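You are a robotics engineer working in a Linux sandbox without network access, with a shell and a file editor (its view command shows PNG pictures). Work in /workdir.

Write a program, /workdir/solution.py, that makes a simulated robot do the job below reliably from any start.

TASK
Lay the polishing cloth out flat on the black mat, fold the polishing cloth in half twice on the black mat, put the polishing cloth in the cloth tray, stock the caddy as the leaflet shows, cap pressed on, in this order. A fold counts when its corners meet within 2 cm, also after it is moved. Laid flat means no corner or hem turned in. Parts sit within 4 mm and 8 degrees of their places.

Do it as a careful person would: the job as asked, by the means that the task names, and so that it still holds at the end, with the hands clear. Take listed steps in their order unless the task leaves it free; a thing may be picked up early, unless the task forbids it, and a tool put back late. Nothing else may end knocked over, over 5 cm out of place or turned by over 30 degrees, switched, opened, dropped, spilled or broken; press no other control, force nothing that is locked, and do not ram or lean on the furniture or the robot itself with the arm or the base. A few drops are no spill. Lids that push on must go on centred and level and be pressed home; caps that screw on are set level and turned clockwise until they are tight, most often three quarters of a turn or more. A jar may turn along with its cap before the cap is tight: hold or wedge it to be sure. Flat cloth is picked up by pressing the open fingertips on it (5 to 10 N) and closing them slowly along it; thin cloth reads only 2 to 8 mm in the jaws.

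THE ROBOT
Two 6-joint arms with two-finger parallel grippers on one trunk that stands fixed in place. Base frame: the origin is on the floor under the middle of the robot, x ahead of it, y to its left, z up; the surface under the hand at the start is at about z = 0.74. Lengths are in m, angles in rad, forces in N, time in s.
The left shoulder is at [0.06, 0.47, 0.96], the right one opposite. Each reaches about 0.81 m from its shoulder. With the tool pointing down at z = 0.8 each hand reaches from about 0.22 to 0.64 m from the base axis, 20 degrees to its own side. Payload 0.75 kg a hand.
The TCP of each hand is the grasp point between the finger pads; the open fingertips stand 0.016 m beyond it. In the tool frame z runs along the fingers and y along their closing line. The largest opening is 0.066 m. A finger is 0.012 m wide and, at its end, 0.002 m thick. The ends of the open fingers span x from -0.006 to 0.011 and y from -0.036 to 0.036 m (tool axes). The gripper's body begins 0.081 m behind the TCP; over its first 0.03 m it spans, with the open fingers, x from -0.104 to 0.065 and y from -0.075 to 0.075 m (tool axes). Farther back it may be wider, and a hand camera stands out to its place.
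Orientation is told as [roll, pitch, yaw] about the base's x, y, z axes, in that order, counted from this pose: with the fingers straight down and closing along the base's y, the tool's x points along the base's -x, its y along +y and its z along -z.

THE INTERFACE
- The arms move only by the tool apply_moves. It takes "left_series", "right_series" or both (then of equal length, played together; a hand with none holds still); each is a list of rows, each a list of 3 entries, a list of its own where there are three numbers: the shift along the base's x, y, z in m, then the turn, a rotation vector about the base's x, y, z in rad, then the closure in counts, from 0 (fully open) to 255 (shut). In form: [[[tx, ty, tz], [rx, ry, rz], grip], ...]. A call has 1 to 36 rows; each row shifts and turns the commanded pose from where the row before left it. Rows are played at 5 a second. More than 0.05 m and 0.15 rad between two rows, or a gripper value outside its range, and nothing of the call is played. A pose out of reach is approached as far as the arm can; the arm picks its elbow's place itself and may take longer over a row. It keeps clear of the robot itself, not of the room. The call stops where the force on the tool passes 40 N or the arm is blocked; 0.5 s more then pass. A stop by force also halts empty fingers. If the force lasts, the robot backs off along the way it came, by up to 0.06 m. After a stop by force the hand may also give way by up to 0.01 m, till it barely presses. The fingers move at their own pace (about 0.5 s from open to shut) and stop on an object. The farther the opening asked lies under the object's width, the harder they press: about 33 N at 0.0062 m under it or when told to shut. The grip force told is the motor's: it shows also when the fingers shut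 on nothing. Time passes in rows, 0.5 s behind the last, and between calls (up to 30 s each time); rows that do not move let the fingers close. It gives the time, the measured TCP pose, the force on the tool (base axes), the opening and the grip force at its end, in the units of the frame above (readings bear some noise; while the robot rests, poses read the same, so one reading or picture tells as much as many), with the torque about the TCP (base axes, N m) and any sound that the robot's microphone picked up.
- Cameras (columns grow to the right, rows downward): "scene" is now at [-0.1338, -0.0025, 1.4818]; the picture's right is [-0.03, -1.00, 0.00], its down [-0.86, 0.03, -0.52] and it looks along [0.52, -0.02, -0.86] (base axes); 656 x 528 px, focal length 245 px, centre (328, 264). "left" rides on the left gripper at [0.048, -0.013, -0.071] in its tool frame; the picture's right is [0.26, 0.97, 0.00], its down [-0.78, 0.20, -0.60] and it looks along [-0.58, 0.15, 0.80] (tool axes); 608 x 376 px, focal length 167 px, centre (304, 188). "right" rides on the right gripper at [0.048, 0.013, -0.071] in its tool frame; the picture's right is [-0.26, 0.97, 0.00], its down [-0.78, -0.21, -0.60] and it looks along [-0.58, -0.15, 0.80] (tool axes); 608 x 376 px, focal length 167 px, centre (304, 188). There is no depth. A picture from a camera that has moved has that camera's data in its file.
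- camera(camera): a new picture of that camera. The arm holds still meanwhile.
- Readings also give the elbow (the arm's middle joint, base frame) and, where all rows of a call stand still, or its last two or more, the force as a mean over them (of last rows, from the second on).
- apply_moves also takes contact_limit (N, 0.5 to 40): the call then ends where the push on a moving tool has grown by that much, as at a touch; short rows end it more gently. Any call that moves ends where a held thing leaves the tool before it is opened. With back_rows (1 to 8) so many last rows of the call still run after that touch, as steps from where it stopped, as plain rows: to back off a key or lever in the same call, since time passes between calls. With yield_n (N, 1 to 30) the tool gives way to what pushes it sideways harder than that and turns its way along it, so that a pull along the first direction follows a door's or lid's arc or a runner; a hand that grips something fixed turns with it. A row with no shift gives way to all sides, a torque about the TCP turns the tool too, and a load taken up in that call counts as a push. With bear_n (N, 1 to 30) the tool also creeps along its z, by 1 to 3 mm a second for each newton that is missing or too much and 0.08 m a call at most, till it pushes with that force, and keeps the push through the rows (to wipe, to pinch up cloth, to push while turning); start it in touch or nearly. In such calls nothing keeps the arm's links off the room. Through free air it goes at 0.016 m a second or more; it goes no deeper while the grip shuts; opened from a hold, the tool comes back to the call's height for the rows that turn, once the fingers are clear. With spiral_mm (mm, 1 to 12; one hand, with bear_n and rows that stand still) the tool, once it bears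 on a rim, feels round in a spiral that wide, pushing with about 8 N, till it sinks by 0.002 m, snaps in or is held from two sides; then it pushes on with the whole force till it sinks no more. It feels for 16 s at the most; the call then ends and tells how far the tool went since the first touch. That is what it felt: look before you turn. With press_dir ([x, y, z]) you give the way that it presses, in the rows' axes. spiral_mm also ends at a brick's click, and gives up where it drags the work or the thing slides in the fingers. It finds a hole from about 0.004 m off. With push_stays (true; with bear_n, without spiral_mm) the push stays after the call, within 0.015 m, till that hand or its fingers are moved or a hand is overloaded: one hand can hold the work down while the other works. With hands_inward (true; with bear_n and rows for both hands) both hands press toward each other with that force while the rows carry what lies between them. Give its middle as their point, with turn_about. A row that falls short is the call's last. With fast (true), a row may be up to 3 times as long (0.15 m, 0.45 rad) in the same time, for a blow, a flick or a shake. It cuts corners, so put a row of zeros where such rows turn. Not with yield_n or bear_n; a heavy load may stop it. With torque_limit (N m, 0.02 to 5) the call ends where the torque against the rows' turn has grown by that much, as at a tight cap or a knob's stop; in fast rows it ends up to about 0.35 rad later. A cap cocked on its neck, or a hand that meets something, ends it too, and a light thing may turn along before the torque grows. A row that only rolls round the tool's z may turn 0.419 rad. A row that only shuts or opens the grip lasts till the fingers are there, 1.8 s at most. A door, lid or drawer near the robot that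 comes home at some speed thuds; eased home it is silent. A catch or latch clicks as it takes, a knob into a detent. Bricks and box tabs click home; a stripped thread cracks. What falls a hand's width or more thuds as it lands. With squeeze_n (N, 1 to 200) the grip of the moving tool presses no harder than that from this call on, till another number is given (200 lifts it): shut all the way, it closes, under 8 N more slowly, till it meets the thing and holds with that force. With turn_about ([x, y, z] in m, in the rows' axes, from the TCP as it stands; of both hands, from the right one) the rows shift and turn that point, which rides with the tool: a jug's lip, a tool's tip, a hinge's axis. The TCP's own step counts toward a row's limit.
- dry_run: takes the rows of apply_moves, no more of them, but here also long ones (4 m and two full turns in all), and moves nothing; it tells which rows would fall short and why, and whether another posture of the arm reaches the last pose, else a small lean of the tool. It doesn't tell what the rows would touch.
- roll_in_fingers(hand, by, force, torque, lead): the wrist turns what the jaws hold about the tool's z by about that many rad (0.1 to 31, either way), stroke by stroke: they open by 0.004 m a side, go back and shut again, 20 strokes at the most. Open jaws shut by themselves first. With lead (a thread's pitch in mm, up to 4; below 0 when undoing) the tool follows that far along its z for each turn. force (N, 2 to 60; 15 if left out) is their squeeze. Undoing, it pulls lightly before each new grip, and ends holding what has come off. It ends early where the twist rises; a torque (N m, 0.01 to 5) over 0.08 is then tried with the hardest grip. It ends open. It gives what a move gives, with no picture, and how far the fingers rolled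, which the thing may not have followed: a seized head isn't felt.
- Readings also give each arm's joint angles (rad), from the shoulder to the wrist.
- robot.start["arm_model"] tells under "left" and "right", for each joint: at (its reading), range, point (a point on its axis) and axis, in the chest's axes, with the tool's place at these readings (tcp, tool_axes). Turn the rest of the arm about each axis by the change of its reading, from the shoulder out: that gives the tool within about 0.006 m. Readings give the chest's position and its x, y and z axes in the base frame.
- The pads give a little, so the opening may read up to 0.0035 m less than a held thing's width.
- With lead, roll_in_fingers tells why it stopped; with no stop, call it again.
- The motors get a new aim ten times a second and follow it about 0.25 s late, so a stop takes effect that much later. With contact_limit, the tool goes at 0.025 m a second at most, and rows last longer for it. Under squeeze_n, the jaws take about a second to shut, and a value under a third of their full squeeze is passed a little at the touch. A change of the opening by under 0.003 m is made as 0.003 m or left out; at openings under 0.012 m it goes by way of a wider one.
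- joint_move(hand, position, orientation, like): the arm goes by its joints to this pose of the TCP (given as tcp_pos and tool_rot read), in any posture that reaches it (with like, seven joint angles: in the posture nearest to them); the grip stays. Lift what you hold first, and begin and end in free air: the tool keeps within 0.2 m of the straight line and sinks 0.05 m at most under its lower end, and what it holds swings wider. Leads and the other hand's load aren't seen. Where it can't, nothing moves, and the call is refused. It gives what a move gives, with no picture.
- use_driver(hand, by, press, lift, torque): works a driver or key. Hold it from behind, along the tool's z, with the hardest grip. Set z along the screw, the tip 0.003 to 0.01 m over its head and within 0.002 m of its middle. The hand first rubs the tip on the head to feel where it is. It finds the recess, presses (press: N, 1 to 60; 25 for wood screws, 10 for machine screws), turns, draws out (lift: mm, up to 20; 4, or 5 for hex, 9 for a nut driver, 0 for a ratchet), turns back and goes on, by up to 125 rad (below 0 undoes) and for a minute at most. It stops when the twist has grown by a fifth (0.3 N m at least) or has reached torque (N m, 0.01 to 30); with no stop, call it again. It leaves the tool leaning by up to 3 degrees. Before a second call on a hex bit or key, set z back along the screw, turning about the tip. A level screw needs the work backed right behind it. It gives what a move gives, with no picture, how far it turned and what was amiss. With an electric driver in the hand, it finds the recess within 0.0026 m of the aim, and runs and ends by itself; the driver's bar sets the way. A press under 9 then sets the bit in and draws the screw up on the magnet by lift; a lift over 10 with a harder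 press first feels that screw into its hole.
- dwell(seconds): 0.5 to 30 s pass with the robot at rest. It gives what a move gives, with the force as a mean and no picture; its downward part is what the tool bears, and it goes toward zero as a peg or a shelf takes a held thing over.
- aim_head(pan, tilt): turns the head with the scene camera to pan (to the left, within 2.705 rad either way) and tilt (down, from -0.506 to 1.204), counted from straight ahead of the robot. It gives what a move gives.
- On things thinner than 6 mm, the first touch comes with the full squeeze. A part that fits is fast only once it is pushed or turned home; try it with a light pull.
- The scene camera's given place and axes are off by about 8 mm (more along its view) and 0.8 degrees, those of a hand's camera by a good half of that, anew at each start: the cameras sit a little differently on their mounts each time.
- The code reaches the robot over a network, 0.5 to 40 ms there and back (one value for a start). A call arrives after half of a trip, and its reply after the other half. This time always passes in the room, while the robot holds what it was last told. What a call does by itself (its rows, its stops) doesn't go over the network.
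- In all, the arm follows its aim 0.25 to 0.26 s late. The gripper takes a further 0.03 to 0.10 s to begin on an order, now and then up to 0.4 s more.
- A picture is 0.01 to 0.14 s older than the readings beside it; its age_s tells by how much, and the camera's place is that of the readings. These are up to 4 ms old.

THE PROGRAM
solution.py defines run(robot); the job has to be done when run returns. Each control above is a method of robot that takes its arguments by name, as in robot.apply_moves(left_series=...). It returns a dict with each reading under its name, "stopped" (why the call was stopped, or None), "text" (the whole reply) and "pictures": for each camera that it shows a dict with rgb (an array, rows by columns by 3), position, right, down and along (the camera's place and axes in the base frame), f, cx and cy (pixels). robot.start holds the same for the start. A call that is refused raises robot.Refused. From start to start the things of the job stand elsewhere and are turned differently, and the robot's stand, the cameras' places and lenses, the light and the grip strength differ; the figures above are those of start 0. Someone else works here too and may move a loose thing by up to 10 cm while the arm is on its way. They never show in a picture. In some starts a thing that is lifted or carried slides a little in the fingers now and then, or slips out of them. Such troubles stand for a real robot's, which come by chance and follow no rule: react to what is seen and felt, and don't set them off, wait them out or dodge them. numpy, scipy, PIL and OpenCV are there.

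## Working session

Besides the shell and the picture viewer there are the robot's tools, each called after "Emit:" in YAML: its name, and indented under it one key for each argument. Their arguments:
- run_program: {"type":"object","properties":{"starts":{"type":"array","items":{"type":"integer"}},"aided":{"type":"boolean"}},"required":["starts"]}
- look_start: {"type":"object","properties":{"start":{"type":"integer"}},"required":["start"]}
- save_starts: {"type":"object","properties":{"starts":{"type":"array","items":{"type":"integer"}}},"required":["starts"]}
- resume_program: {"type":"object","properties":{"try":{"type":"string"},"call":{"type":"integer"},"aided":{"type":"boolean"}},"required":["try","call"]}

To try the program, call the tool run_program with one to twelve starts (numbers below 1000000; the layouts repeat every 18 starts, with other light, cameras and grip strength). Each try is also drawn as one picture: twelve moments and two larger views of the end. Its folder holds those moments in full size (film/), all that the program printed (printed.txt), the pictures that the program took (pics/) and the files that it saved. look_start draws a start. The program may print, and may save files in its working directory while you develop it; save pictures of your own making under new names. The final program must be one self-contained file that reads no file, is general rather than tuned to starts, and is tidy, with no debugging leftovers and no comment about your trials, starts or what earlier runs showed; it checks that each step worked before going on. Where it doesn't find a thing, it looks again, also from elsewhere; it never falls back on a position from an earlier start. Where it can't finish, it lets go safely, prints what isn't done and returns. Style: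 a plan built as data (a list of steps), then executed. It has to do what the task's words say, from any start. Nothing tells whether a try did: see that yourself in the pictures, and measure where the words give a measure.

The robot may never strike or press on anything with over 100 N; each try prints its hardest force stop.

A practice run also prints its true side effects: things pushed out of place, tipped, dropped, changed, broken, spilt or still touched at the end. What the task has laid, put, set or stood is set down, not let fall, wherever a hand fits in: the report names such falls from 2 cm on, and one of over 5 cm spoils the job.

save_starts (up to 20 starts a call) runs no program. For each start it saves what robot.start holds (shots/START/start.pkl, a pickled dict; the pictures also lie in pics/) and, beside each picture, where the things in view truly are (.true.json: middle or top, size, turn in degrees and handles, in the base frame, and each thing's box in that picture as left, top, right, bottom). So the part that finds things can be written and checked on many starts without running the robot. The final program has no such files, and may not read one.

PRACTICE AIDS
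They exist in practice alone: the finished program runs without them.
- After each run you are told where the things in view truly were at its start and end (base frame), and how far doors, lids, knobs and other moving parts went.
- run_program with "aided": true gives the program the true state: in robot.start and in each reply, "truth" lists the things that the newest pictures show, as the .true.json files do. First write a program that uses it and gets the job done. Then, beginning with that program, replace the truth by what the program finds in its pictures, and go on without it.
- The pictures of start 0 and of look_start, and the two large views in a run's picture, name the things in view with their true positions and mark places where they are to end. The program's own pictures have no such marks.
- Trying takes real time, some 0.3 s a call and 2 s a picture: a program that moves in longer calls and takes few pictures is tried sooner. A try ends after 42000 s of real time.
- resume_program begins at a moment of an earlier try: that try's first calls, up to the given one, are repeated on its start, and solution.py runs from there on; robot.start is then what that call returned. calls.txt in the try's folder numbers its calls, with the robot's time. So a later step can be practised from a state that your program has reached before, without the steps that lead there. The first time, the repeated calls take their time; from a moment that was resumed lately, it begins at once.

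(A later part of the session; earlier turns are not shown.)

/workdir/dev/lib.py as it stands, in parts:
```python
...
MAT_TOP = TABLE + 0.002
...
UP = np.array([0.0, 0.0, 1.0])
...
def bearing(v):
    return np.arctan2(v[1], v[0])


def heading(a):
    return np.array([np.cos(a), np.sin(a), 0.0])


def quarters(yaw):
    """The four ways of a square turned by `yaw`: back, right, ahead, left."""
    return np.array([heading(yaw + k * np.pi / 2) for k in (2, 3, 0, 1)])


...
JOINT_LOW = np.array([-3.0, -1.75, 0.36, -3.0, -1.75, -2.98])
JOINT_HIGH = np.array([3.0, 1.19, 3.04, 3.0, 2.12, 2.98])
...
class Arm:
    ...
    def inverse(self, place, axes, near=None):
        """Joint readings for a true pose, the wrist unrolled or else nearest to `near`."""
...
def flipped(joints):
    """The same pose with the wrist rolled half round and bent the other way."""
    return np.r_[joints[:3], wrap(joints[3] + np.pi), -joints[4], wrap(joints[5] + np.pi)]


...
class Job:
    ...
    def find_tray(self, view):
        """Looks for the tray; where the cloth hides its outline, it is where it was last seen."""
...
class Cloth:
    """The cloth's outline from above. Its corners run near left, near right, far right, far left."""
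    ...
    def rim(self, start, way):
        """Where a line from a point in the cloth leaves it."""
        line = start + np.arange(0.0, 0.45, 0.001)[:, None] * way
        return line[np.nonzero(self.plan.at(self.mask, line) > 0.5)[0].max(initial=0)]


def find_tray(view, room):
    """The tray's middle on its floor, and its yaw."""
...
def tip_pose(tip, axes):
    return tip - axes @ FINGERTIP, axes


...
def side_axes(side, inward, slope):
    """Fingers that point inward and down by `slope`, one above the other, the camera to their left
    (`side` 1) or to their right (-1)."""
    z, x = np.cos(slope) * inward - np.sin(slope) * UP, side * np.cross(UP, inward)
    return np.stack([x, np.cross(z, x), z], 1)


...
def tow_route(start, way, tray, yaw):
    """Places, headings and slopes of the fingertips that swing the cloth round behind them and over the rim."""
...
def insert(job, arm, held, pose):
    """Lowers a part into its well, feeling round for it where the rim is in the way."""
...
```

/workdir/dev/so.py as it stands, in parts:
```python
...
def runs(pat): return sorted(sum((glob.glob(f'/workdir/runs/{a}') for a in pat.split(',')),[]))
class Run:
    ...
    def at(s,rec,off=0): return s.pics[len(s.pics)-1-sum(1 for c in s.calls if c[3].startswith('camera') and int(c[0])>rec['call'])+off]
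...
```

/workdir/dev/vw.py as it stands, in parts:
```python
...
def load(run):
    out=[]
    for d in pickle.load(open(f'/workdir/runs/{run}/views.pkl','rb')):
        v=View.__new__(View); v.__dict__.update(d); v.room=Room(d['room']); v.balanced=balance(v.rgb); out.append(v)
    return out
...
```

Emit:
run_program:
  starts: [456,457,458,459,460,461,462,463,464,465,466,469]
  aided: true

```text
start 456: the program ran to its end; ended at 369 s after 270 calls; force stops 0; side effects: none; picture: runs/125_start456/film.png
truly, at the start (base frame, m): polishing cloth middle [0.333, 0.284, 0.739], its own corners [[0.195, 0.444, 0.712], [0.194, 0.141, 0.707], [0.476, 0.131, 0.744], [0.481, 0.433, 0.741]], 100% lying open; black mat top [0.455, -0.05, 0.742], turned -90.0 degrees; cloth tray top [0.365, -0.395, 0.744], turned -90.0 degrees; cleaning caddy middle [0.591, 0.314, 0.756], turned 40.0 degrees; dropper bottle middle [0.611, -0.399, 0.78], turned -141.0 degrees; dust blower middle [0.501, -0.579, 0.797], turned -57.0 degrees; swab tube middle [0.602, -0.299, 0.78], turned -66.0 degrees; dropper cap middle [0.647, -0.464, 0.75], turned -48.0 degrees; cloth tray middle [0.365, -0.395, 0.752], turned -90.0 degrees
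truly, at the end (base frame, m): polishing cloth middle [0.355, -0.399, 0.749], its own corners [[0.282, -0.329, 0.75], [0.288, -0.323, 0.745], [0.287, -0.318, 0.747], [0.285, -0.331, 0.748]], 28% lying open; black mat top [0.455, -0.05, 0.742], turned -90.0 degrees; cloth tray top [0.365, -0.395, 0.744], turned -90.0 degrees; cleaning caddy middle [0.591, 0.314, 0.756], turned 40.0 degrees; dropper bottle middle [0.611, -0.399, 0.78], turned -141.0 degrees; dust blower middle [0.501, -0.579, 0.797], turned -57.0 degrees; swab tube middle [0.602, -0.299, 0.78], turned -66.0 degrees; dropper cap middle [0.647, -0.464, 0.75], turned -48.0 degrees; cloth tray middle [0.365, -0.395, 0.752], turned -90.0 degrees
V0 | r296/300 | r297/300 | r302/303 | flat6 | turn@153 5,5 | t0/7 | dz-1.8 | s0.0 | f2@239 x 4 -7 2 y 3 2 -3 W11 | w8.3 | tray@270 x -1 -3 -6 y 5 -8 -6 W13 | []

start 457: the program ran to its end; ended at 363 s after 261 calls; force stops 1, the hardest at 40 N; side effects: none; picture: runs/125_start457/film.png
truly, at the start (base frame, m): polishing cloth middle [0.383, 0.274, 0.742], its own corners [[0.263, 0.46, 0.741], [0.201, 0.164, 0.74], [0.495, 0.096, 0.744], [0.547, 0.388, 0.775]], 100% lying open; black mat top [0.455, -0.05, 0.742], turned -90.0 degrees; cloth tray top [0.373, -0.416, 0.744], turned -93.0 degrees; cleaning caddy middle [0.571, 0.316, 0.756], turned 100.0 degrees; dropper bottle middle [0.59, -0.338, 0.78], turned 133.0 degrees; dust blower middle [0.572, -0.589, 0.797], turned -32.0 degrees; swab tube middle [0.599, -0.509, 0.78], turned -102.0 degrees; dropper cap middle [0.652, -0.345, 0.75], turned -81.0 degrees; cloth tray middle [0.373, -0.416, 0.752], turned -93.0 degrees
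truly, at the end (base frame, m): polishing cloth middle [0.363, -0.425, 0.749], its own corners [[0.29, -0.352, 0.75], [0.293, -0.358, 0.745], [0.291, -0.354, 0.747], [0.289, -0.351, 0.749]], 26% lying open; black mat top [0.455, -0.05, 0.742], turned -90.0 degrees; cloth tray top [0.373, -0.416, 0.744], turned -93.0 degrees; cleaning caddy middle [0.571, 0.316, 0.756], turned 100.0 degrees; dropper bottle middle [0.59, -0.338, 0.78], turned 133.0 degrees; dust blower middle [0.572, -0.589, 0.797], turned -32.0 degrees; swab tube middle [0.599, -0.509, 0.78], turned -102.0 degrees; dropper cap middle [0.652, -0.345, 0.75], turned -81.0 degrees; cloth tray middle [0.373, -0.416, 0.752], turned -93.0 degrees
   [call 71 stopped: stopped in row 16 (left hand): the force on the tool passed its limit at 40 N (the readings are from after the stop); the commanded pose is now the me]
Laying the cloth out again: a hand struck something
V0 | r300/305 | flat4 | turn@141 5,4 | t1/7 | dz-1.9 | s0.0 | f2@230 x 3 4 7 y 2 3 -4 W9 | w3.6 | tray@261 x -2 -4 -3 y 4 7 6 W9 | []

start 458: the program ran to its end; ended at 335 s after 245 calls; force stops 0; side effects: none; picture: runs/125_start458/film.png
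truly, at the start (base frame, m): polishing cloth middle [0.363, 0.347, 0.741], its own corners [[0.224, 0.52, 0.741], [0.193, 0.219, 0.736], [0.493, 0.181, 0.742], [0.525, 0.482, 0.741]], 100% lying open; black mat top [0.455, -0.05, 0.742], turned -90.0 degrees; cloth tray top [0.375, -0.396, 0.744], turned -87.0 degrees; cleaning caddy middle [0.609, 0.339, 0.756], turned 52.0 degrees; dropper bottle middle [0.566, -0.418, 0.78], turned 56.0 degrees; dust blower middle [0.505, -0.565, 0.797], turned -72.0 degrees; swab tube middle [0.727, -0.376, 0.78], turned 8.0 degrees; dropper cap middle [0.556, -0.346, 0.75], turned 36.0 degrees; cloth tray middle [0.375, -0.396, 0.752], turned -87.0 degrees
truly, at the end (base frame, m): polishing cloth middle [0.361, -0.406, 0.749], its own corners [[0.279, -0.333, 0.748], [0.292, -0.342, 0.745], [0.292, -0.34, 0.746], [0.284, -0.333, 0.748]], 27% lying open; black mat top [0.455, -0.05, 0.742], turned -90.0 degrees; cloth tray top [0.375, -0.396, 0.744], turned -87.0 degrees; cleaning caddy middle [0.609, 0.339, 0.756], turned 52.0 degrees; dropper bottle middle [0.566, -0.418, 0.78], turned 56.0 degrees; dust blower middle [0.505, -0.565, 0.797], turned -72.0 degrees; swab tube middle [0.727, -0.376, 0.78], turned 8.0 degrees; dropper cap middle [0.556, -0.346, 0.75], turned 36.0 degrees; cloth tray middle [0.375, -0.396, 0.752], turned -87.0 degrees
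V0 | r300/302 | flat4 | turn@128 4,4 | t-6/5 | dz-1.4 | s0.0 | f2@214 x 3 7 10 y 1 9 9 W14 | w3.1 | tray@245 x 0 -8 -13 y 2 9 9 W16 | []

start 459: the program ran to its end; ended at 349 s after 248 calls; force stops 0; side effects: none; picture: runs/125_start459/film.png
truly, at the start (base frame, m): polishing cloth middle [0.35, 0.335, 0.74], its own corners [[0.223, 0.517, 0.741], [0.19, 0.22, 0.706], [0.468, 0.161, 0.743], [0.521, 0.458, 0.741]], 100% lying open; black mat top [0.455, -0.05, 0.742], turned -90.0 degrees; cloth tray top [0.394, -0.402, 0.744], turned -95.0 degrees; cleaning caddy middle [0.578, 0.24, 0.756], turned -138.0 degrees; dropper bottle middle [0.579, -0.333, 0.78], turned -178.0 degrees; dust blower middle [0.579, -0.467, 0.797], turned 62.0 degrees; swab tube middle [0.652, -0.556, 0.78], turned -134.0 degrees; dropper cap middle [0.582, -0.547, 0.75], turned -125.0 degrees; cloth tray middle [0.394, -0.402, 0.752], turned -95.0 degrees
truly, at the end (base frame, m): polishing cloth middle [0.384, -0.411, 0.749], its own corners [[0.313, -0.337, 0.75], [0.318, -0.34, 0.745], [0.316, -0.336, 0.747], [0.315, -0.335, 0.749]], 27% lying open; black mat top [0.455, -0.05, 0.742], turned -90.0 degrees; cloth tray top [0.394, -0.402, 0.744], turned -95.0 degrees; cleaning caddy middle [0.578, 0.24, 0.756], turned -138.0 degrees; dropper bottle middle [0.579, -0.333, 0.78], turned -178.0 degrees; dust blower middle [0.579, -0.467, 0.797], turned 62.0 degrees; swab tube middle [0.652, -0.556, 0.78], turned -134.0 degrees; dropper cap middle [0.582, -0.547, 0.75], turned -125.0 degrees; cloth tray middle [0.394, -0.402, 0.752], turned -95.0 degrees
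   [call 67 stopped: stopped in row 1 (left hand): the arm was blocked (arm near the robot's body); the commanded pose is now the measured one]
V0 | r299/301 | flat4 | turn@130 5,5 | t-1/8 | dz-2.0 | s0.0 | f2@218 x 5 4 4 y 3 4 -1 W6 | w3.4 | tray@248 x -2 -3 -5 y 4 5 3 W8 | []

start 460: the program ran to its end; ended at 367 s after 263 calls; force stops 0; side effects: none; picture: runs/125_start460/film.png
truly, at the start (base frame, m): polishing cloth middle [0.418, 0.292, 0.743], its own corners [[0.298, 0.476, 0.741], [0.238, 0.181, 0.741], [0.534, 0.117, 0.744], [0.588, 0.389, 0.744]], 100% lying open; black mat top [0.455, -0.05, 0.742], turned -90.0 degrees; cloth tray top [0.408, -0.408, 0.744], turned -95.0 degrees; cleaning caddy middle [0.598, 0.298, 0.756], turned 126.0 degrees; dropper bottle middle [0.617, -0.411, 0.78], turned 164.0 degrees; dust blower middle [0.481, -0.591, 0.797], turned -20.0 degrees; swab tube middle [0.666, -0.576, 0.78], turned 98.0 degrees; dropper cap middle [0.685, -0.323, 0.75], turned 83.0 degrees; cloth tray middle [0.408, -0.408, 0.752], turned -95.0 degrees
truly, at the end (base frame, m): polishing cloth middle [0.404, -0.412, 0.749], its own corners [[0.334, -0.334, 0.753], [0.335, -0.341, 0.745], [0.339, -0.339, 0.747], [0.334, -0.334, 0.748]], 26% lying open; black mat top [0.455, -0.05, 0.742], turned -90.0 degrees; cloth tray top [0.408, -0.408, 0.744], turned -95.0 degrees; cleaning caddy middle [0.598, 0.298, 0.756], turned 126.0 degrees; dropper bottle middle [0.617, -0.411, 0.78], turned 164.0 degrees; dust blower middle [0.481, -0.591, 0.797], turned -20.0 degrees; swab tube middle [0.666, -0.576, 0.78], turned 98.0 degrees; dropper cap middle [0.685, -0.323, 0.75], turned 83.0 degrees; cloth tray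 middle [0.408, -0.408, 0.752], turned -95.0 degrees
V0 | r289/305 | r299/304 | flat5 | turn@141 5,7 | t-2/7 | dz-1.8 | s0.0 | f2@233 x 6 11 21 y -3 4 -7 W24 | w5.2 | tray@263 x 4 -1 -1 y 2 7 7 W11 | []

start 461: the program ran to its end; ended at 357 s after 252 calls; force stops 0; side effects: none; picture: runs/125_start461/film.png
truly, at the start (base frame, m): polishing cloth middle [0.35, 0.292, 0.74], its own corners [[0.216, 0.469, 0.741], [0.188, 0.169, 0.713], [0.475, 0.123, 0.742], [0.516, 0.422, 0.741]], 100% lying open; black mat top [0.455, -0.1, 0.742], turned -90.0 degrees; cloth tray top [0.373, -0.461, 0.744], turned -88.0 degrees; cleaning caddy middle [0.615, 0.242, 0.756], turned -178.0 degrees; dropper bottle middle [0.527, -0.577, 0.78], turned 100.0 degrees; dust blower middle [0.695, -0.478, 0.797], turned -38.0 degrees; swab tube middle [0.597, -0.456, 0.78], turned -54.0 degrees; dropper cap middle [0.632, -0.402, 0.75], turned -170.0 degrees; cloth tray middle [0.373, -0.461, 0.752], turned -88.0 degrees
truly, at the end (base frame, m): polishing cloth middle [0.361, -0.478, 0.748], its own corners [[0.271, -0.42, 0.749], [0.286, -0.416, 0.745], [0.286, -0.414, 0.747], [0.277, -0.417, 0.749]], 28% lying open; black mat top [0.455, -0.1, 0.742], turned -90.0 degrees; cloth tray top [0.373, -0.461, 0.744], turned -88.0 degrees; cleaning caddy middle [0.615, 0.242, 0.756], turned -178.0 degrees; dropper bottle middle [0.527, -0.577, 0.78], turned 100.0 degrees; dust blower middle [0.695, -0.478, 0.797], turned -38.0 degrees; swab tube middle [0.597, -0.456, 0.78], turned -54.0 degrees; dropper cap middle [0.632, -0.402, 0.75], turned -170.0 degrees; cloth tray middle [0.373, -0.461, 0.752], turned -88.0 degrees
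V0 | r303/304 | flat4 | turn@133 4,3 | t-2/8 | dz-1.9 | s0.0 | f2@223 x 3 -2 -2 y 0 8 9 W11 | w3.0 | tray@252 x 0 -9 -15 y 2 -1 -4 W16 | []

start 462: the program ran to its end; ended at 420 s after 295 calls; force stops 0; side effects: none; picture: runs/125_start462/film.png
truly, at the start (base frame, m): polishing cloth middle [0.349, 0.283, 0.74], its own corners [[0.189, 0.424, 0.716], [0.208, 0.123, 0.741], [0.51, 0.147, 0.742], [0.481, 0.448, 0.741]], 100% lying open; black mat top [0.455, -0.1, 0.742], turned -90.0 degrees; cloth tray top [0.368, -0.452, 0.744], turned -88.0 degrees; cleaning caddy middle [0.593, 0.322, 0.756], turned -171.0 degrees; dropper bottle middle [0.646, -0.459, 0.78], turned 123.0 degrees; dust blower middle [0.528, -0.578, 0.797], turned 176.0 degrees; swab tube middle [0.45, -0.627, 0.78], turned -31.0 degrees; dropper cap middle [0.686, -0.524, 0.75], turned -96.0 degrees; cloth tray middle [0.368, -0.452, 0.752], turned -88.0 degrees
truly, at the end (base frame, m): polishing cloth middle [0.353, -0.467, 0.749], its own corners [[0.273, -0.402, 0.75], [0.273, -0.41, 0.745], [0.271, -0.407, 0.747], [0.27, -0.407, 0.749]], 26% lying open; black mat top [0.455, -0.1, 0.742], turned -90.0 degrees; cloth tray top [0.368, -0.452, 0.744], turned -88.0 degrees; cleaning caddy middle [0.593, 0.322, 0.756], turned -171.0 degrees; dropper bottle middle [0.646, -0.459, 0.78], turned 123.0 degrees; dust blower middle [0.528, -0.578, 0.797], turned 176.0 degrees; swab tube middle [0.45, -0.627, 0.78], turned -31.0 degrees; dropper cap middle [0.686, -0.524, 0.75], turned -96.0 degrees; cloth tray middle [0.368, -0.452, 0.752], turned -88.0 degrees
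V0 | r306/303 | flat6 | turn@172 7,4 | t-0/8 | dz-2.7 | s0.0 | f2@264 x 4 -1 5 y 2 7 -3 W12 | w7.0 | tray@295 x -2 -3 0 y 3 3 8 W9 | []

start 463: the program ran to its end; ended at 399 s after 268 calls; force stops 0; side effects: lens cloth is still touched; picture: runs/125_start463/film.png
truly, at the start (base frame, m): polishing cloth middle [0.355, 0.367, 0.74], its own corners [[0.24, 0.557, 0.741], [0.191, 0.264, 0.702], [0.462, 0.185, 0.742], [0.533, 0.479, 0.741]], 100% lying open; black mat top [0.455, -0.05, 0.742], turned -90.0 degrees; cloth tray top [0.408, -0.308, 0.745], turned 87.0 degrees; cleaning caddy middle [0.537, 0.284, 0.756], turned -101.0 degrees; dropper bottle middle [0.512, -0.464, 0.78], turned 158.0 degrees; dust blower middle [0.656, -0.552, 0.797], turned 6.0 degrees; swab tube middle [0.441, -0.505, 0.78], turned -87.0 degrees; dropper cap middle [0.684, -0.435, 0.75], turned 91.0 degrees; cloth tray middle [0.408, -0.308, 0.753], turned 87.0 degrees
truly, at the end (base frame, m): polishing cloth middle [0.434, -0.288, 0.752], its own corners [[0.34, -0.234, 0.749], [0.357, -0.23, 0.747], [0.356, -0.229, 0.749], [0.344, -0.232, 0.749]], 26% lying open; black mat top [0.455, -0.05, 0.742], turned -90.0 degrees; cloth tray top [0.417, -0.328, 0.745], turned 93.0 degrees; cleaning caddy middle [0.579, 0.277, 0.756], turned -102.0 degrees; dropper bottle middle [0.512, -0.464, 0.78], turned 158.0 degrees; dust blower middle [0.656, -0.552, 0.797], turned 6.0 degrees; swab tube middle [0.441, -0.505, 0.78], turned -87.0 degrees; dropper cap middle [0.684, -0.435, 0.75], turned 91.0 degrees; cloth tray middle [0.417, -0.328, 0.753], turned 93.0 degrees
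Could not put the cloth in the tray: a place is out of the right arm's reach.
While clearing the hands, a place is out of the right arm's reach.
V0 | r301/306 | flat4 | turn@153 5,4 | t-1/7 | dz-2.5 | s0.0 | f2@241 x 3 -1 2 y 2 12 6 W12 | w4.9 | FAIL@265 | tray x -1 -13 -17 y 1 -2 -4 W18

start 464: the program ran to its end; ended at 382 s after 284 calls; force stops 0; side effects: none; picture: runs/125_start464/film.png
truly, at the start (base frame, m): polishing cloth middle [0.339, 0.299, 0.74], its own corners [[0.195, 0.463, 0.726], [0.191, 0.161, 0.712], [0.479, 0.142, 0.745], [0.492, 0.444, 0.741]], 100% lying open; black mat top [0.455, -0.05, 0.742], turned -90.0 degrees; cloth tray top [0.373, -0.397, 0.744], turned -94.0 degrees; cleaning caddy middle [0.558, 0.228, 0.757], turned 66.0 degrees; dropper bottle middle [0.442, -0.601, 0.78], turned -68.0 degrees; dust blower middle [0.59, -0.461, 0.797], turned 141.0 degrees; swab tube middle [0.623, -0.374, 0.78], turned 97.0 degrees; dropper cap middle [0.529, -0.528, 0.75], turned -117.0 degrees; cloth tray middle [0.373, -0.397, 0.752], turned -94.0 degrees
truly, at the end (base frame, m): polishing cloth middle [0.368, -0.402, 0.749], its own corners [[0.293, -0.328, 0.751], [0.299, -0.331, 0.745], [0.297, -0.33, 0.747], [0.302, -0.321, 0.749]], 27% lying open; black mat top [0.455, -0.05, 0.742], turned -90.0 degrees; cloth tray top [0.373, -0.397, 0.744], turned -94.0 degrees; cleaning caddy middle [0.558, 0.273, 0.756], turned 66.0 degrees; dropper bottle middle [0.442, -0.601, 0.78], turned -68.0 degrees; dust blower middle [0.59, -0.461, 0.797], turned 141.0 degrees; swab tube middle [0.623, -0.374, 0.78], turned 97.0 degrees; dropper cap middle [0.529, -0.528, 0.75], turned -117.0 degrees;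 cloth tray middle [0.373, -0.397, 0.752], turned -94.0 degrees
V0 | r302/302 | flat4 | turn@164 6,4 | t-5/7 | dz-0.6 | s0.0 | f2@257 x 3 13 14 y 3 0 -4 W17 | w4.8 | tray@284 x -2 3 -6 y 1 10 3 W12 | []

start 465: the program ran to its end; ended at 351 s after 254 calls; force stops 0; side effects: none; picture: runs/125_start465/film.png
truly, at the start (base frame, m): polishing cloth middle [0.346, 0.282, 0.74], its own corners [[0.213, 0.46, 0.741], [0.192, 0.161, 0.704], [0.47, 0.111, 0.744], [0.513, 0.411, 0.741]], 100% lying open; black mat top [0.455, -0.05, 0.742], turned -90.0 degrees; cloth tray top [0.393, -0.436, 0.744], turned -88.0 degrees; cleaning caddy middle [0.597, 0.25, 0.756], turned 102.0 degrees; dropper bottle middle [0.652, -0.333, 0.78], turned -154.0 degrees; dust blower middle [0.711, -0.5, 0.797], turned -66.0 degrees; swab tube middle [0.629, -0.405, 0.78], turned 26.0 degrees; dropper cap middle [0.553, -0.335, 0.75], turned 77.0 degrees; cloth tray middle [0.393, -0.436, 0.752], turned -88.0 degrees
truly, at the end (base frame, m): polishing cloth middle [0.377, -0.454, 0.749], its own corners [[0.296, -0.387, 0.75], [0.3, -0.39, 0.745], [0.3, -0.39, 0.747], [0.3, -0.388, 0.748]], 26% lying open; black mat top [0.455, -0.05, 0.742], turned -90.0 degrees; cloth tray top [0.393, -0.436, 0.744], turned -88.0 degrees; cleaning caddy middle [0.597, 0.25, 0.756], turned 102.0 degrees; dropper bottle middle [0.652, -0.333, 0.78], turned -154.0 degrees; dust blower middle [0.711, -0.5, 0.797], turned -66.0 degrees; swab tube middle [0.629, -0.405, 0.78], turned 26.0 degrees; dropper cap middle [0.553, -0.335, 0.75], turned 77.0 degrees; cloth tray middle [0.393, -0.436, 0.752], turned -88.0 degrees
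V0 | r300/302 | flat4 | turn@133 3,2 | t-3/6 | dz-1.6 | s0.0 | f2@225 x 1 1 2 y 1 0 -2 W6 | w7.0 | tray@254 x 0 0 -4 y 0 2 3 W7 | []

start 466: the program ran to its end; ended at 381 s after 270 calls; force stops 0; side effects: none; picture: runs/125_start466/film.png
truly, at the start (base frame, m): polishing cloth middle [0.349, 0.298, 0.741], its own corners [[0.213, 0.473, 0.741], [0.188, 0.173, 0.714], [0.477, 0.131, 0.744], [0.514, 0.428, 0.741]], 100% lying open; black mat top [0.455, -0.05, 0.742], turned -90.0 degrees; cloth tray top [0.378, -0.414, 0.744], turned -90.0 degrees; cleaning caddy middle [0.566, 0.367, 0.756], turned -122.0 degrees; dropper bottle middle [0.564, -0.343, 0.78], turned -120.0 degrees; dust blower middle [0.555, -0.435, 0.797], turned -102.0 degrees; swab tube middle [0.662, -0.397, 0.78], turned -64.0 degrees; dropper cap middle [0.672, -0.5, 0.75], turned 95.0 degrees; cloth tray middle [0.378, -0.414, 0.752], turned -90.0 degrees
truly, at the end (base frame, m): polishing cloth middle [0.375, -0.42, 0.749], its own corners [[0.307, -0.348, 0.751], [0.3, -0.349, 0.745], [0.299, -0.349, 0.747], [0.308, -0.347, 0.749]], 27% lying open; black mat top [0.455, -0.05, 0.742], turned -90.0 degrees; cloth tray top [0.378, -0.414, 0.744], turned -90.0 degrees; cleaning caddy middle [0.566, 0.367, 0.756], turned -122.0 degrees; dropper bottle middle [0.564, -0.343, 0.78], turned -120.0 degrees; dust blower middle [0.555, -0.435, 0.797], turned -102.0 degrees; swab tube middle [0.662, -0.397, 0.78], turned -64.0 degrees; dropper cap middle [0.672, -0.5, 0.75], turned 95.0 degrees; cloth tray middle [0.378, -0.414, 0.752], turned -90.0 degrees
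V0 | r297/299 | r303/306 | flat5 | turn@150 4,3 | t2/7 | dz-1.4 | s0.0 | f2@239 x 2 5 6 y 2 -4 -13 W16 | w8.9 | tray@270 x -1 8 7 y 0 2 1 W9 | []

start 469: the program ran to its end; ended at 336 s after 247 calls; force stops 0; side effects: none; picture: runs/125_start469/film.png
truly, at the start (base frame, m): polishing cloth middle [0.363, 0.262, 0.742], its own corners [[0.219, 0.43, 0.741], [0.197, 0.129, 0.738], [0.5, 0.102, 0.744], [0.522, 0.401, 0.741]], 100% lying open; black mat top [0.455, -0.05, 0.742], turned -90.0 degrees; cloth tray top [0.397, -0.404, 0.744], turned -90.0 degrees; cleaning caddy middle [0.551, 0.267, 0.756], turned -114.0 degrees; dropper bottle middle [0.555, -0.472, 0.78], turned 18.0 degrees; dust blower middle [0.697, -0.512, 0.797], turned 58.0 degrees; swab tube middle [0.541, -0.601, 0.78], turned 134.0 degrees; dropper cap middle [0.569, -0.357, 0.75], turned -67.0 degrees; cloth tray middle [0.397, -0.404, 0.752], turned -90.0 degrees
truly, at the end (base frame, m): polishing cloth middle [0.388, -0.408, 0.749], its own corners [[0.301, -0.347, 0.749], [0.319, -0.344, 0.745], [0.314, -0.343, 0.747], [0.307, -0.341, 0.749]], 27% lying open; black mat top [0.455, -0.05, 0.742], turned -90.0 degrees; cloth tray top [0.397, -0.404, 0.744], turned -90.0 degrees; cleaning caddy middle [0.551, 0.267, 0.756], turned -114.0 degrees; dropper bottle middle [0.555, -0.472, 0.78], turned 18.0 degrees; dust blower middle [0.697, -0.512, 0.797], turned 58.0 degrees; swab tube middle [0.541, -0.601, 0.78], turned 134.0 degrees; dropper cap middle [0.569, -0.357, 0.75], turned -67.0 degrees; cloth tray middle [0.397, -0.404, 0.752], turned -90.0 degrees
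V0 | r300/304 | flat4 | turn@127 4,7 | t-0/7 | dz-1.3 | s0.0 | f2@216 x 1 3 6 y 7 12 7 W13 | w5.1 | tray@247 x -5 -12 -18 y 1 3 -3 W19 | []
```

```bash
cd /workdir; cat > dev/r14.py <<'EOF'
import sys,glob,pickle,numpy as np
mm=lambda v:(np.asarray(v)*1e3).round().astype(int)
for d in sorted(glob.glob('runs/'+sys.argv[1])):
    try: R=pickle.load(open(d+'/res.pkl','rb'))
    except Exception: continue
    g=lambda tag,st=None:[r for r in R if r['tag']==tag and (st is None or r['stage']==st)]
    if not g('end','f2'): continue
    b,l,s,h,sm,e=g('before')[-1],g('lifted')[-1],g('spine')[-1],g('held')[-1],g('smooth')[-1],g('end','f2')[-1]
    # order: c[[1,2,3,0]] = L1..L4
    f=lambda v:'%4d%4d'%tuple(mm(v)[:2])
    c=lambda r:r['c'][[1,2,3,0]]
    print(d[-3:],'near-est',f(b['extra'][0]-c(b)[2]),f(b['extra'][0]-c(b)[3]),'|far-est',f(s['extra'][3]-c(s)[0]),f(s['extra'][3]-c(s)[1]),'|grip',f(c(s)[2]-s['L']),f(c(s)[3]-s['L']),'|held',f(c(h)[2]-h['L']),f(c(h)[3]-h['L']),'|L-L1',f(h['L']-c(h)[0]),'|L1mv',f(c(e)[0]-c(s)[0]),'|rel',f(c(e)[2]-c(h)[2]),f(c(e)[3]-c(h)[3]),'|end',f(c(e)[2]-c(e)[0]),f(c(e)[3]-c(e)[0]))
EOF
python3 dev/r14.py '125_*'; tail -32 runs/125_start463/calls.txt | cut -c1-150
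```

```text
456 near-est   -8  -3   -3  -4 |far-est    1  -1   -4  -3 |grip  -37  25  -38  27 |held   30  26   39  22 |L-L1  -39 -39 |L1mv   -5   6 |rel   -4  19   -4  18 |end   -7   2    2  -3
457 near-est   -8  -1   -3  -2 |far-est    4  -3    1  -4 |grip  -43  22  -35  29 |held   32  32   31  11 |L-L1  -31 -40 |L1mv   -6  -1 |rel    2   7    6  21 |end    4   3    7  -4
458 near-est   -5   2   -2   0 |far-est    3  -1    0  -2 |grip  -47  30  -43  34 |held   30  41   32  42 |L-L1  -38 -38 |L1mv   -7   3 |rel    9   6   10   5 |end    7   9   10   9
459 near-est   -4   3    1   1 |far-est    6  -1    2  -4 |grip  -47  23  -41  24 |held   33  34   37  23 |L-L1  -35 -37 |L1mv    0  -1 |rel    4   4    0  10 |end    4   4    4  -1
460 near-est   -6  -2   -1   0 |far-est    5  -4   -1   1 |grip  -46  25  -48  23 |held   35  36   45  12 |L-L1  -31 -40 |L1mv   -7  -2 |rel    2   4    2  17 |end   11   4   21  -7
461 near-est   -4   2   -1   0 |far-est    1   1   -2   1 |grip  -45  26  -42  28 |held   37  32   35  28 |L-L1  -42 -33 |L1mv    0  -1 |rel    0   9    2  14 |end   -2   8   -2   9
462 near-est  -10  -3   -3  -3 |far-est    2   2   -2   0 |grip  -46  22  -41  22 |held   32  34   34  29 |L-L1  -37 -36 |L1mv    5   2 |rel   10  10   14   5 |end   -1   7    5  -3
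463 near-est   -6   0   -1  -1 |far-est    0   3   -4   1 |grip  -45  20  -39  25 |held   28  34   42  19 |L-L1  -35 -38 |L1mv   -3  -4 |rel    8   8   -3  17 |end   -1  12    2   6
464 near-est   -5   4   -1   0 |far-est    4  -1    1  -3 |grip  -46  19  -39  27 |held   41  30   45  20 |L-L1  -37 -38 |L1mv   -3  -5 |rel    4   1    0   7 |end   13   0   14  -4
465 near-est   -5   0   -2  -1 |far-est    4  -4    2  -5 |grip  -49  21  -42  24 |held   33  34   36  25 |L-L1  -35 -42 |L1mv   -3   2 |rel    0   7   -2  14 |end    1   0    2  -2
466 near-est   -4   4   -2   1 |far-est    1  -1   -1  -3 |grip  -47  22  -41  25 |held   36  30   32  23 |L-L1  -35 -41 |L1mv   -3   5 |rel    5   7   10   5 |end    5  -4    6 -13
469 near-est   -5   2   -2  -1 |far-est    3   3    1  -4 |grip  -47  23  -40  26 |held   36  32   36  30 |L-L1  -33 -36 |L1mv    0  -3 |rel    3  10    6   7 |end    3  12    6   7
237 353.1 s apply_moves
238 356.8 s apply_moves
239 360.6 s joint_move
240 360.6 s camera
241 360.8 s camera
242 360.9 s camera
243 361.1 s camera
244 364.3 s joint_move
245 366.4 s apply_moves
246 367.2 s apply_moves
247 367.9 s apply_moves
248 368.6 s apply_moves
249 369.6 s apply_moves
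250 370.3 s apply_moves
251 371.0 s apply_moves
252 371.7 s apply_moves
253 372.9 s apply_moves
254 373.9 s apply_moves
255 380.0 s apply_moves
256 380.9 s apply_moves
257 386.8 s apply_moves
258 387.7 s apply_moves
259 387.7 s camera
260 388.9 s apply_moves
261 390.4 s apply_moves
262 391.7 s apply_moves
263 393.4 s apply_moves
264 395.0 s apply_moves
265 396.5 s apply_moves
266 397.6 s apply_moves
267 398.8 s apply_moves
268 398.8 s camera
```

View /workdir/runs/125_start463/film.png

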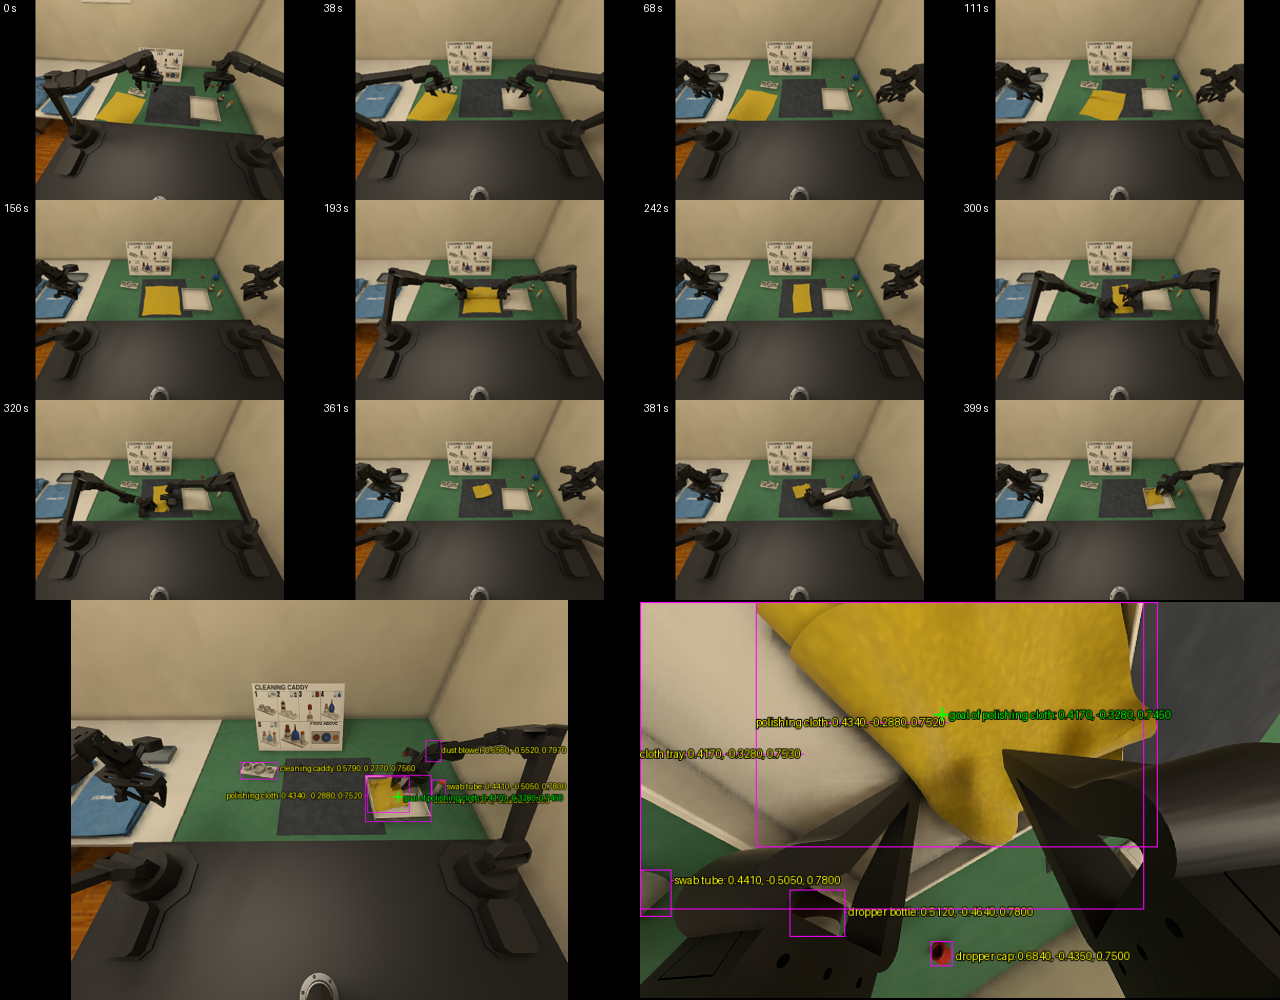

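```bash
cd /workdir; cat dev/so.py | head -40; ls runs/125_start463 runs/125_start463/pics | tail -30; cat runs/125_start463/printed.txt
```

```text
# offline scene views of runs
import sys,glob,os,json,pickle; sys.path.insert(0,'/workdir/dev')
import lib
from lib import *
np.set_printoptions(precision=3,suppress=True,linewidth=190)
lib.probe=lib.report=lambda *a:0; lib.note=lambda *a:0
def runs(pat): return sorted(sum((glob.glob(f'/workdir/runs/{a}') for a in pat.split(',')),[]))
class Run:
    def __init__(s,r):
        s.r=r; s.name=r.split('/')[-1].replace('start',''); st=sorted(glob.glob(r+'/state*.pkl'),key=lambda f:int(f.split('state')[-1][:-4]))
        s.ok=bool(st)
        if not st: return
        room,se,arms,s.truth,_=pickle.load(open(st[-1],'rb'))
        class Rb: start=pickle.load(open('/workdir/shots/0/start.pkl','rb'))
        s.rig=Rig(Rb); s.rig.scene_error=se; s.room=Room(room)
        for h,a in s.rig.arms.items(): a.error,a.mount=arms[h][:2]
        s.pics=sorted(glob.glob(r+'/pics/*.png'),key=lambda f:int(os.path.basename(f).split('_')[0]))
        s.scenes=[f for f in s.pics if 'scene' in f and int(os.path.basename(f).split('_')[0])>5]
        s.calls=[l.split() for l in open(r+'/calls.txt') if l.split() and l.split()[0].isdigit()]
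        s.res=pickle.load(open(r+'/res.pkl','rb')) if os.path.exists(r+'/res.pkl') else []
    def view(s,f):
        j=json.load(open(f[:-4]+'.json')); j['rgb']=cv2.imread(f)[...,::-1].copy(); name=f[:-4].split('_')[-1]; arm=s.rig.arms.get(name)
        if arm:
            axes=picture_axes(j)@arm.mount[1].T; e,arm.error=arm.error,NO_ERROR
            qs=[arm.inverse(j['position']-axes@arm.mount[0],axes,n) for n in (None,ROLLED_WRIST)]; arm.error=e
            arm.joints=[q for q in (qs[::-1] if getattr(s,'rolled',0) else qs) if q is not None][0]
        return View(s.rig,arm,j)
    def at(s,rec,off=0): return s.pics[len(s.pics)-1-sum(1 for c in s.calls if c[3].startswith('camera') and int(c[0])>rec['call'])+off]
    def mine(s,p): return s.room.mat+(np.asarray(p)-s.truth['black mat*']['top'])@rot_z(s.room.mat_yaw).T
228_scene.json
228_scene.png
242_scene.json
242_scene.png
243_scene.json
243_scene.png
250_scene.json
250_scene.png
251_left.json
251_left.png
252_right.json
252_right.png
263_scene.json
263_scene.png
264_left.json
264_left.png
265_right.json
265_right.png
272_scene.json
272_scene.png
273_scene.json
273_scene.png
274_scene.json
274_scene.png
275_scene.json
275_scene.png
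292_scene.json
292_scene.png
301_scene.json
301_scene.png
Could not put the cloth in the tray: a place is out of the right arm's reach.
While clearing the hands, a place is out of the right arm's reach.
V0 | r301/306 | flat4 | turn@153 5,4 | t-1/7 | dz-2.5 | s0.0 | f2@241 x 3 -1 2 y 2 12 6 W12 | w4.9 | FAIL@265 | tray x -1 -13 -17 y 1 -2 -4 W18
```

```bash
cd /workdir; cat > dev/r15.py <<'EOF'
import sys; sys.path.insert(0,'/workdir/dev')
from so import *
for r in runs(sys.argv[1]):
    R=Run(r); arm=R.rig.right
    pk=[x for x in R.res if x['tag']=='picked']
    if not pk: continue
    pk=pk[0]; e=[x for x in R.res if x['stage']=='f2' and x['tag']=='end'][-1]
    view=R.view(R.at(e)); cloth=Cloth(view,R.room,MAT_TOP+.008)
    try: tray,yaw=find_tray(view,R.room)
    except Failed: print('no tray'); continue
    inward=max(quarters(cloth.yaw),key=lambda n:n[0]); across=np.cross(UP,inward)
    ends=[cloth.rim(cloth.centre+a*across,-inward) for a in (-.035,.035)]; way=bearing(np.cross(ends[1]-ends[0],UP))
    print(R.name,'tray',tray,'%.2f'%yaw,'start',pk['R'],'way %.2f'%way)
    for tip,h,slope in tow_route(pk['R'],way,tray,yaw):
        pose=tip_pose(tip,side_axes(1,heading(h),slope))
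        lo,hi=lib.JOINT_LOW.copy(),lib.JOINT_HIGH.copy(); lib.JOINT_LOW[:]=-9; lib.JOINT_HIGH[:]=9
        q=arm.inverse(*pose); lib.JOINT_LOW[:]=lo; lib.JOINT_HIGH[:]=hi
        print('   ',tip,'%.2f %.2f'%(h,slope),None if q is None else flipped(q) if q[4]>0 else q)
EOF
python3 dev/r15.py '125_*463,125_*456,125_*461,125_*460'; sed -n 250,270p runs/125_start463/calls.txt | head -3;  python3 dev/tv.py '125_*463' f2,tray 2 0.2
```

```text
125_456 tray [ 0.365 -0.39   0.744] 0.00 start [ 0.459 -0.043  0.76 ] way 0.23
    [ 0.397 -0.075  0.76 ] 0.50 0.60 [ 1.023  0.685  2.044  0.785 -0.628  1.303]
    [ 0.35  -0.126  0.76 ] 0.90 0.70 [ 0.828  0.541  2.332 -0.083 -0.59   1.684]
    [ 0.337 -0.189  0.772] 1.30 0.75 [ 0.482  0.449  2.398 -1.082 -0.635  2.018]
    [ 0.365 -0.28   0.785] 1.57 0.85 [ 0.145  0.411  2.249 -1.947 -0.79   2.369]
    [ 0.365 -0.35   0.785] 1.57 1.00 [ 0.003  0.341  2.264 -2.234 -0.77   2.495]
    [ 0.365 -0.415  0.766] 1.57 1.20 [-0.082  0.341  2.26  -2.514 -0.68   2.632]
    [ 0.365 -0.45   0.76 ] 1.57 1.30 [-0.129  0.342  2.255 -2.67  -0.644  2.714]
125_460 tray [ 0.412 -0.406  0.744] -0.08 start [ 0.454 -0.05   0.759] way 0.19
    [ 0.414 -0.084  0.76 ] 0.45 0.60 [ 0.998  0.688  2.022  0.846 -0.617  1.151]
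    [ 0.387 -0.137  0.76 ] 0.84 0.70 [ 0.752  0.557  2.27  -0.093 -0.545  1.575]
    [ 0.387 -0.202  0.772] 1.23 0.75 [ 0.394  0.485  2.288 -1.159 -0.606  1.994]
    [ 0.421 -0.296  0.785] 1.49 0.85 [ 0.078  0.482  2.09  -1.989 -0.824  2.347]
    [ 0.416 -0.366  0.785] 1.49 1.00 [-0.048  0.418  2.11  -2.254 -0.811  2.459]
    [ 0.41  -0.431  0.766] 1.49 1.20 [-0.124  0.416  2.11  -2.529 -0.733  2.592]
    [ 0.408 -0.466  0.76 ] 1.49 1.30 [-0.166  0.415  2.107 -2.679 -0.704  2.668]
125_461 tray [ 0.382 -0.45   0.744] 0.04 start [ 0.47  -0.049  0.755] way 0.12
    [ 0.408 -0.089  0.76 ] 0.42 0.60 [ 1.024  0.687  2.039  0.83  -0.616  1.174]
    [ 0.361 -0.152  0.76 ] 0.87 0.70 [ 0.771  0.533  2.376 -0.165 -0.599  1.592]
    [ 0.348 -0.229  0.772] 1.31 0.75 [ 0.336  0.447  2.419 -1.278 -0.656  1.909]
    [ 0.377 -0.341  0.785] 1.61 0.85 [-0.04   0.436  2.202 -2.167 -0.927  2.221]
    [ 0.38  -0.41   0.785] 1.61 1.00 [-0.173  0.388  2.178 -2.421 -0.912  2.32 ]
    [ 0.383 -0.475  0.766] 1.61 1.20 [-0.249  0.399  2.151 -2.662 -0.813  2.423]
    [ 0.384 -0.51   0.76 ] 1.61 1.30 [-0.29   0.405  2.133 -2.795 -0.771  2.485]
125_463 tray [ 0.409 -0.298  0.744] -0.04 start [ 0.454 -0.043  0.759] way 0.35
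    [ 0.413 -0.063  0.76 ] 0.59 0.60 [ 0.992  0.704  2.01   0.565 -0.587  1.268]
    [ 0.384 -0.094  0.76 ] 0.94 0.70 [ 0.824  0.596  2.172 -0.256 -0.485  1.67 ]
    [ 0.381 -0.132  0.772] 1.30 0.75 [ 0.594  0.534  2.169 -1.235 -0.535  2.166]
    [ 0.413 -0.188  0.785] 1.54 0.85 [ 0.39   0.519  2.014 -1.992 -0.688  2.571]
    [ 0.411 -0.258  0.785] 1.54 1.00 [ 0.278  0.433  2.081 -2.27  -0.68   2.708]
    [ 0.408 -0.323  0.766] 1.54 1.20 [ 0.205  0.416  2.11  -2.583 -0.629  2.888]
    [ 0.407 -0.358  0.76 ] 1.54 1.30 [ 0.165  0.408  2.122 -2.752 -0.616  2.985]
250 370.3 s apply_moves
251 371.0 s apply_moves
252 371.7 s apply_moves
```

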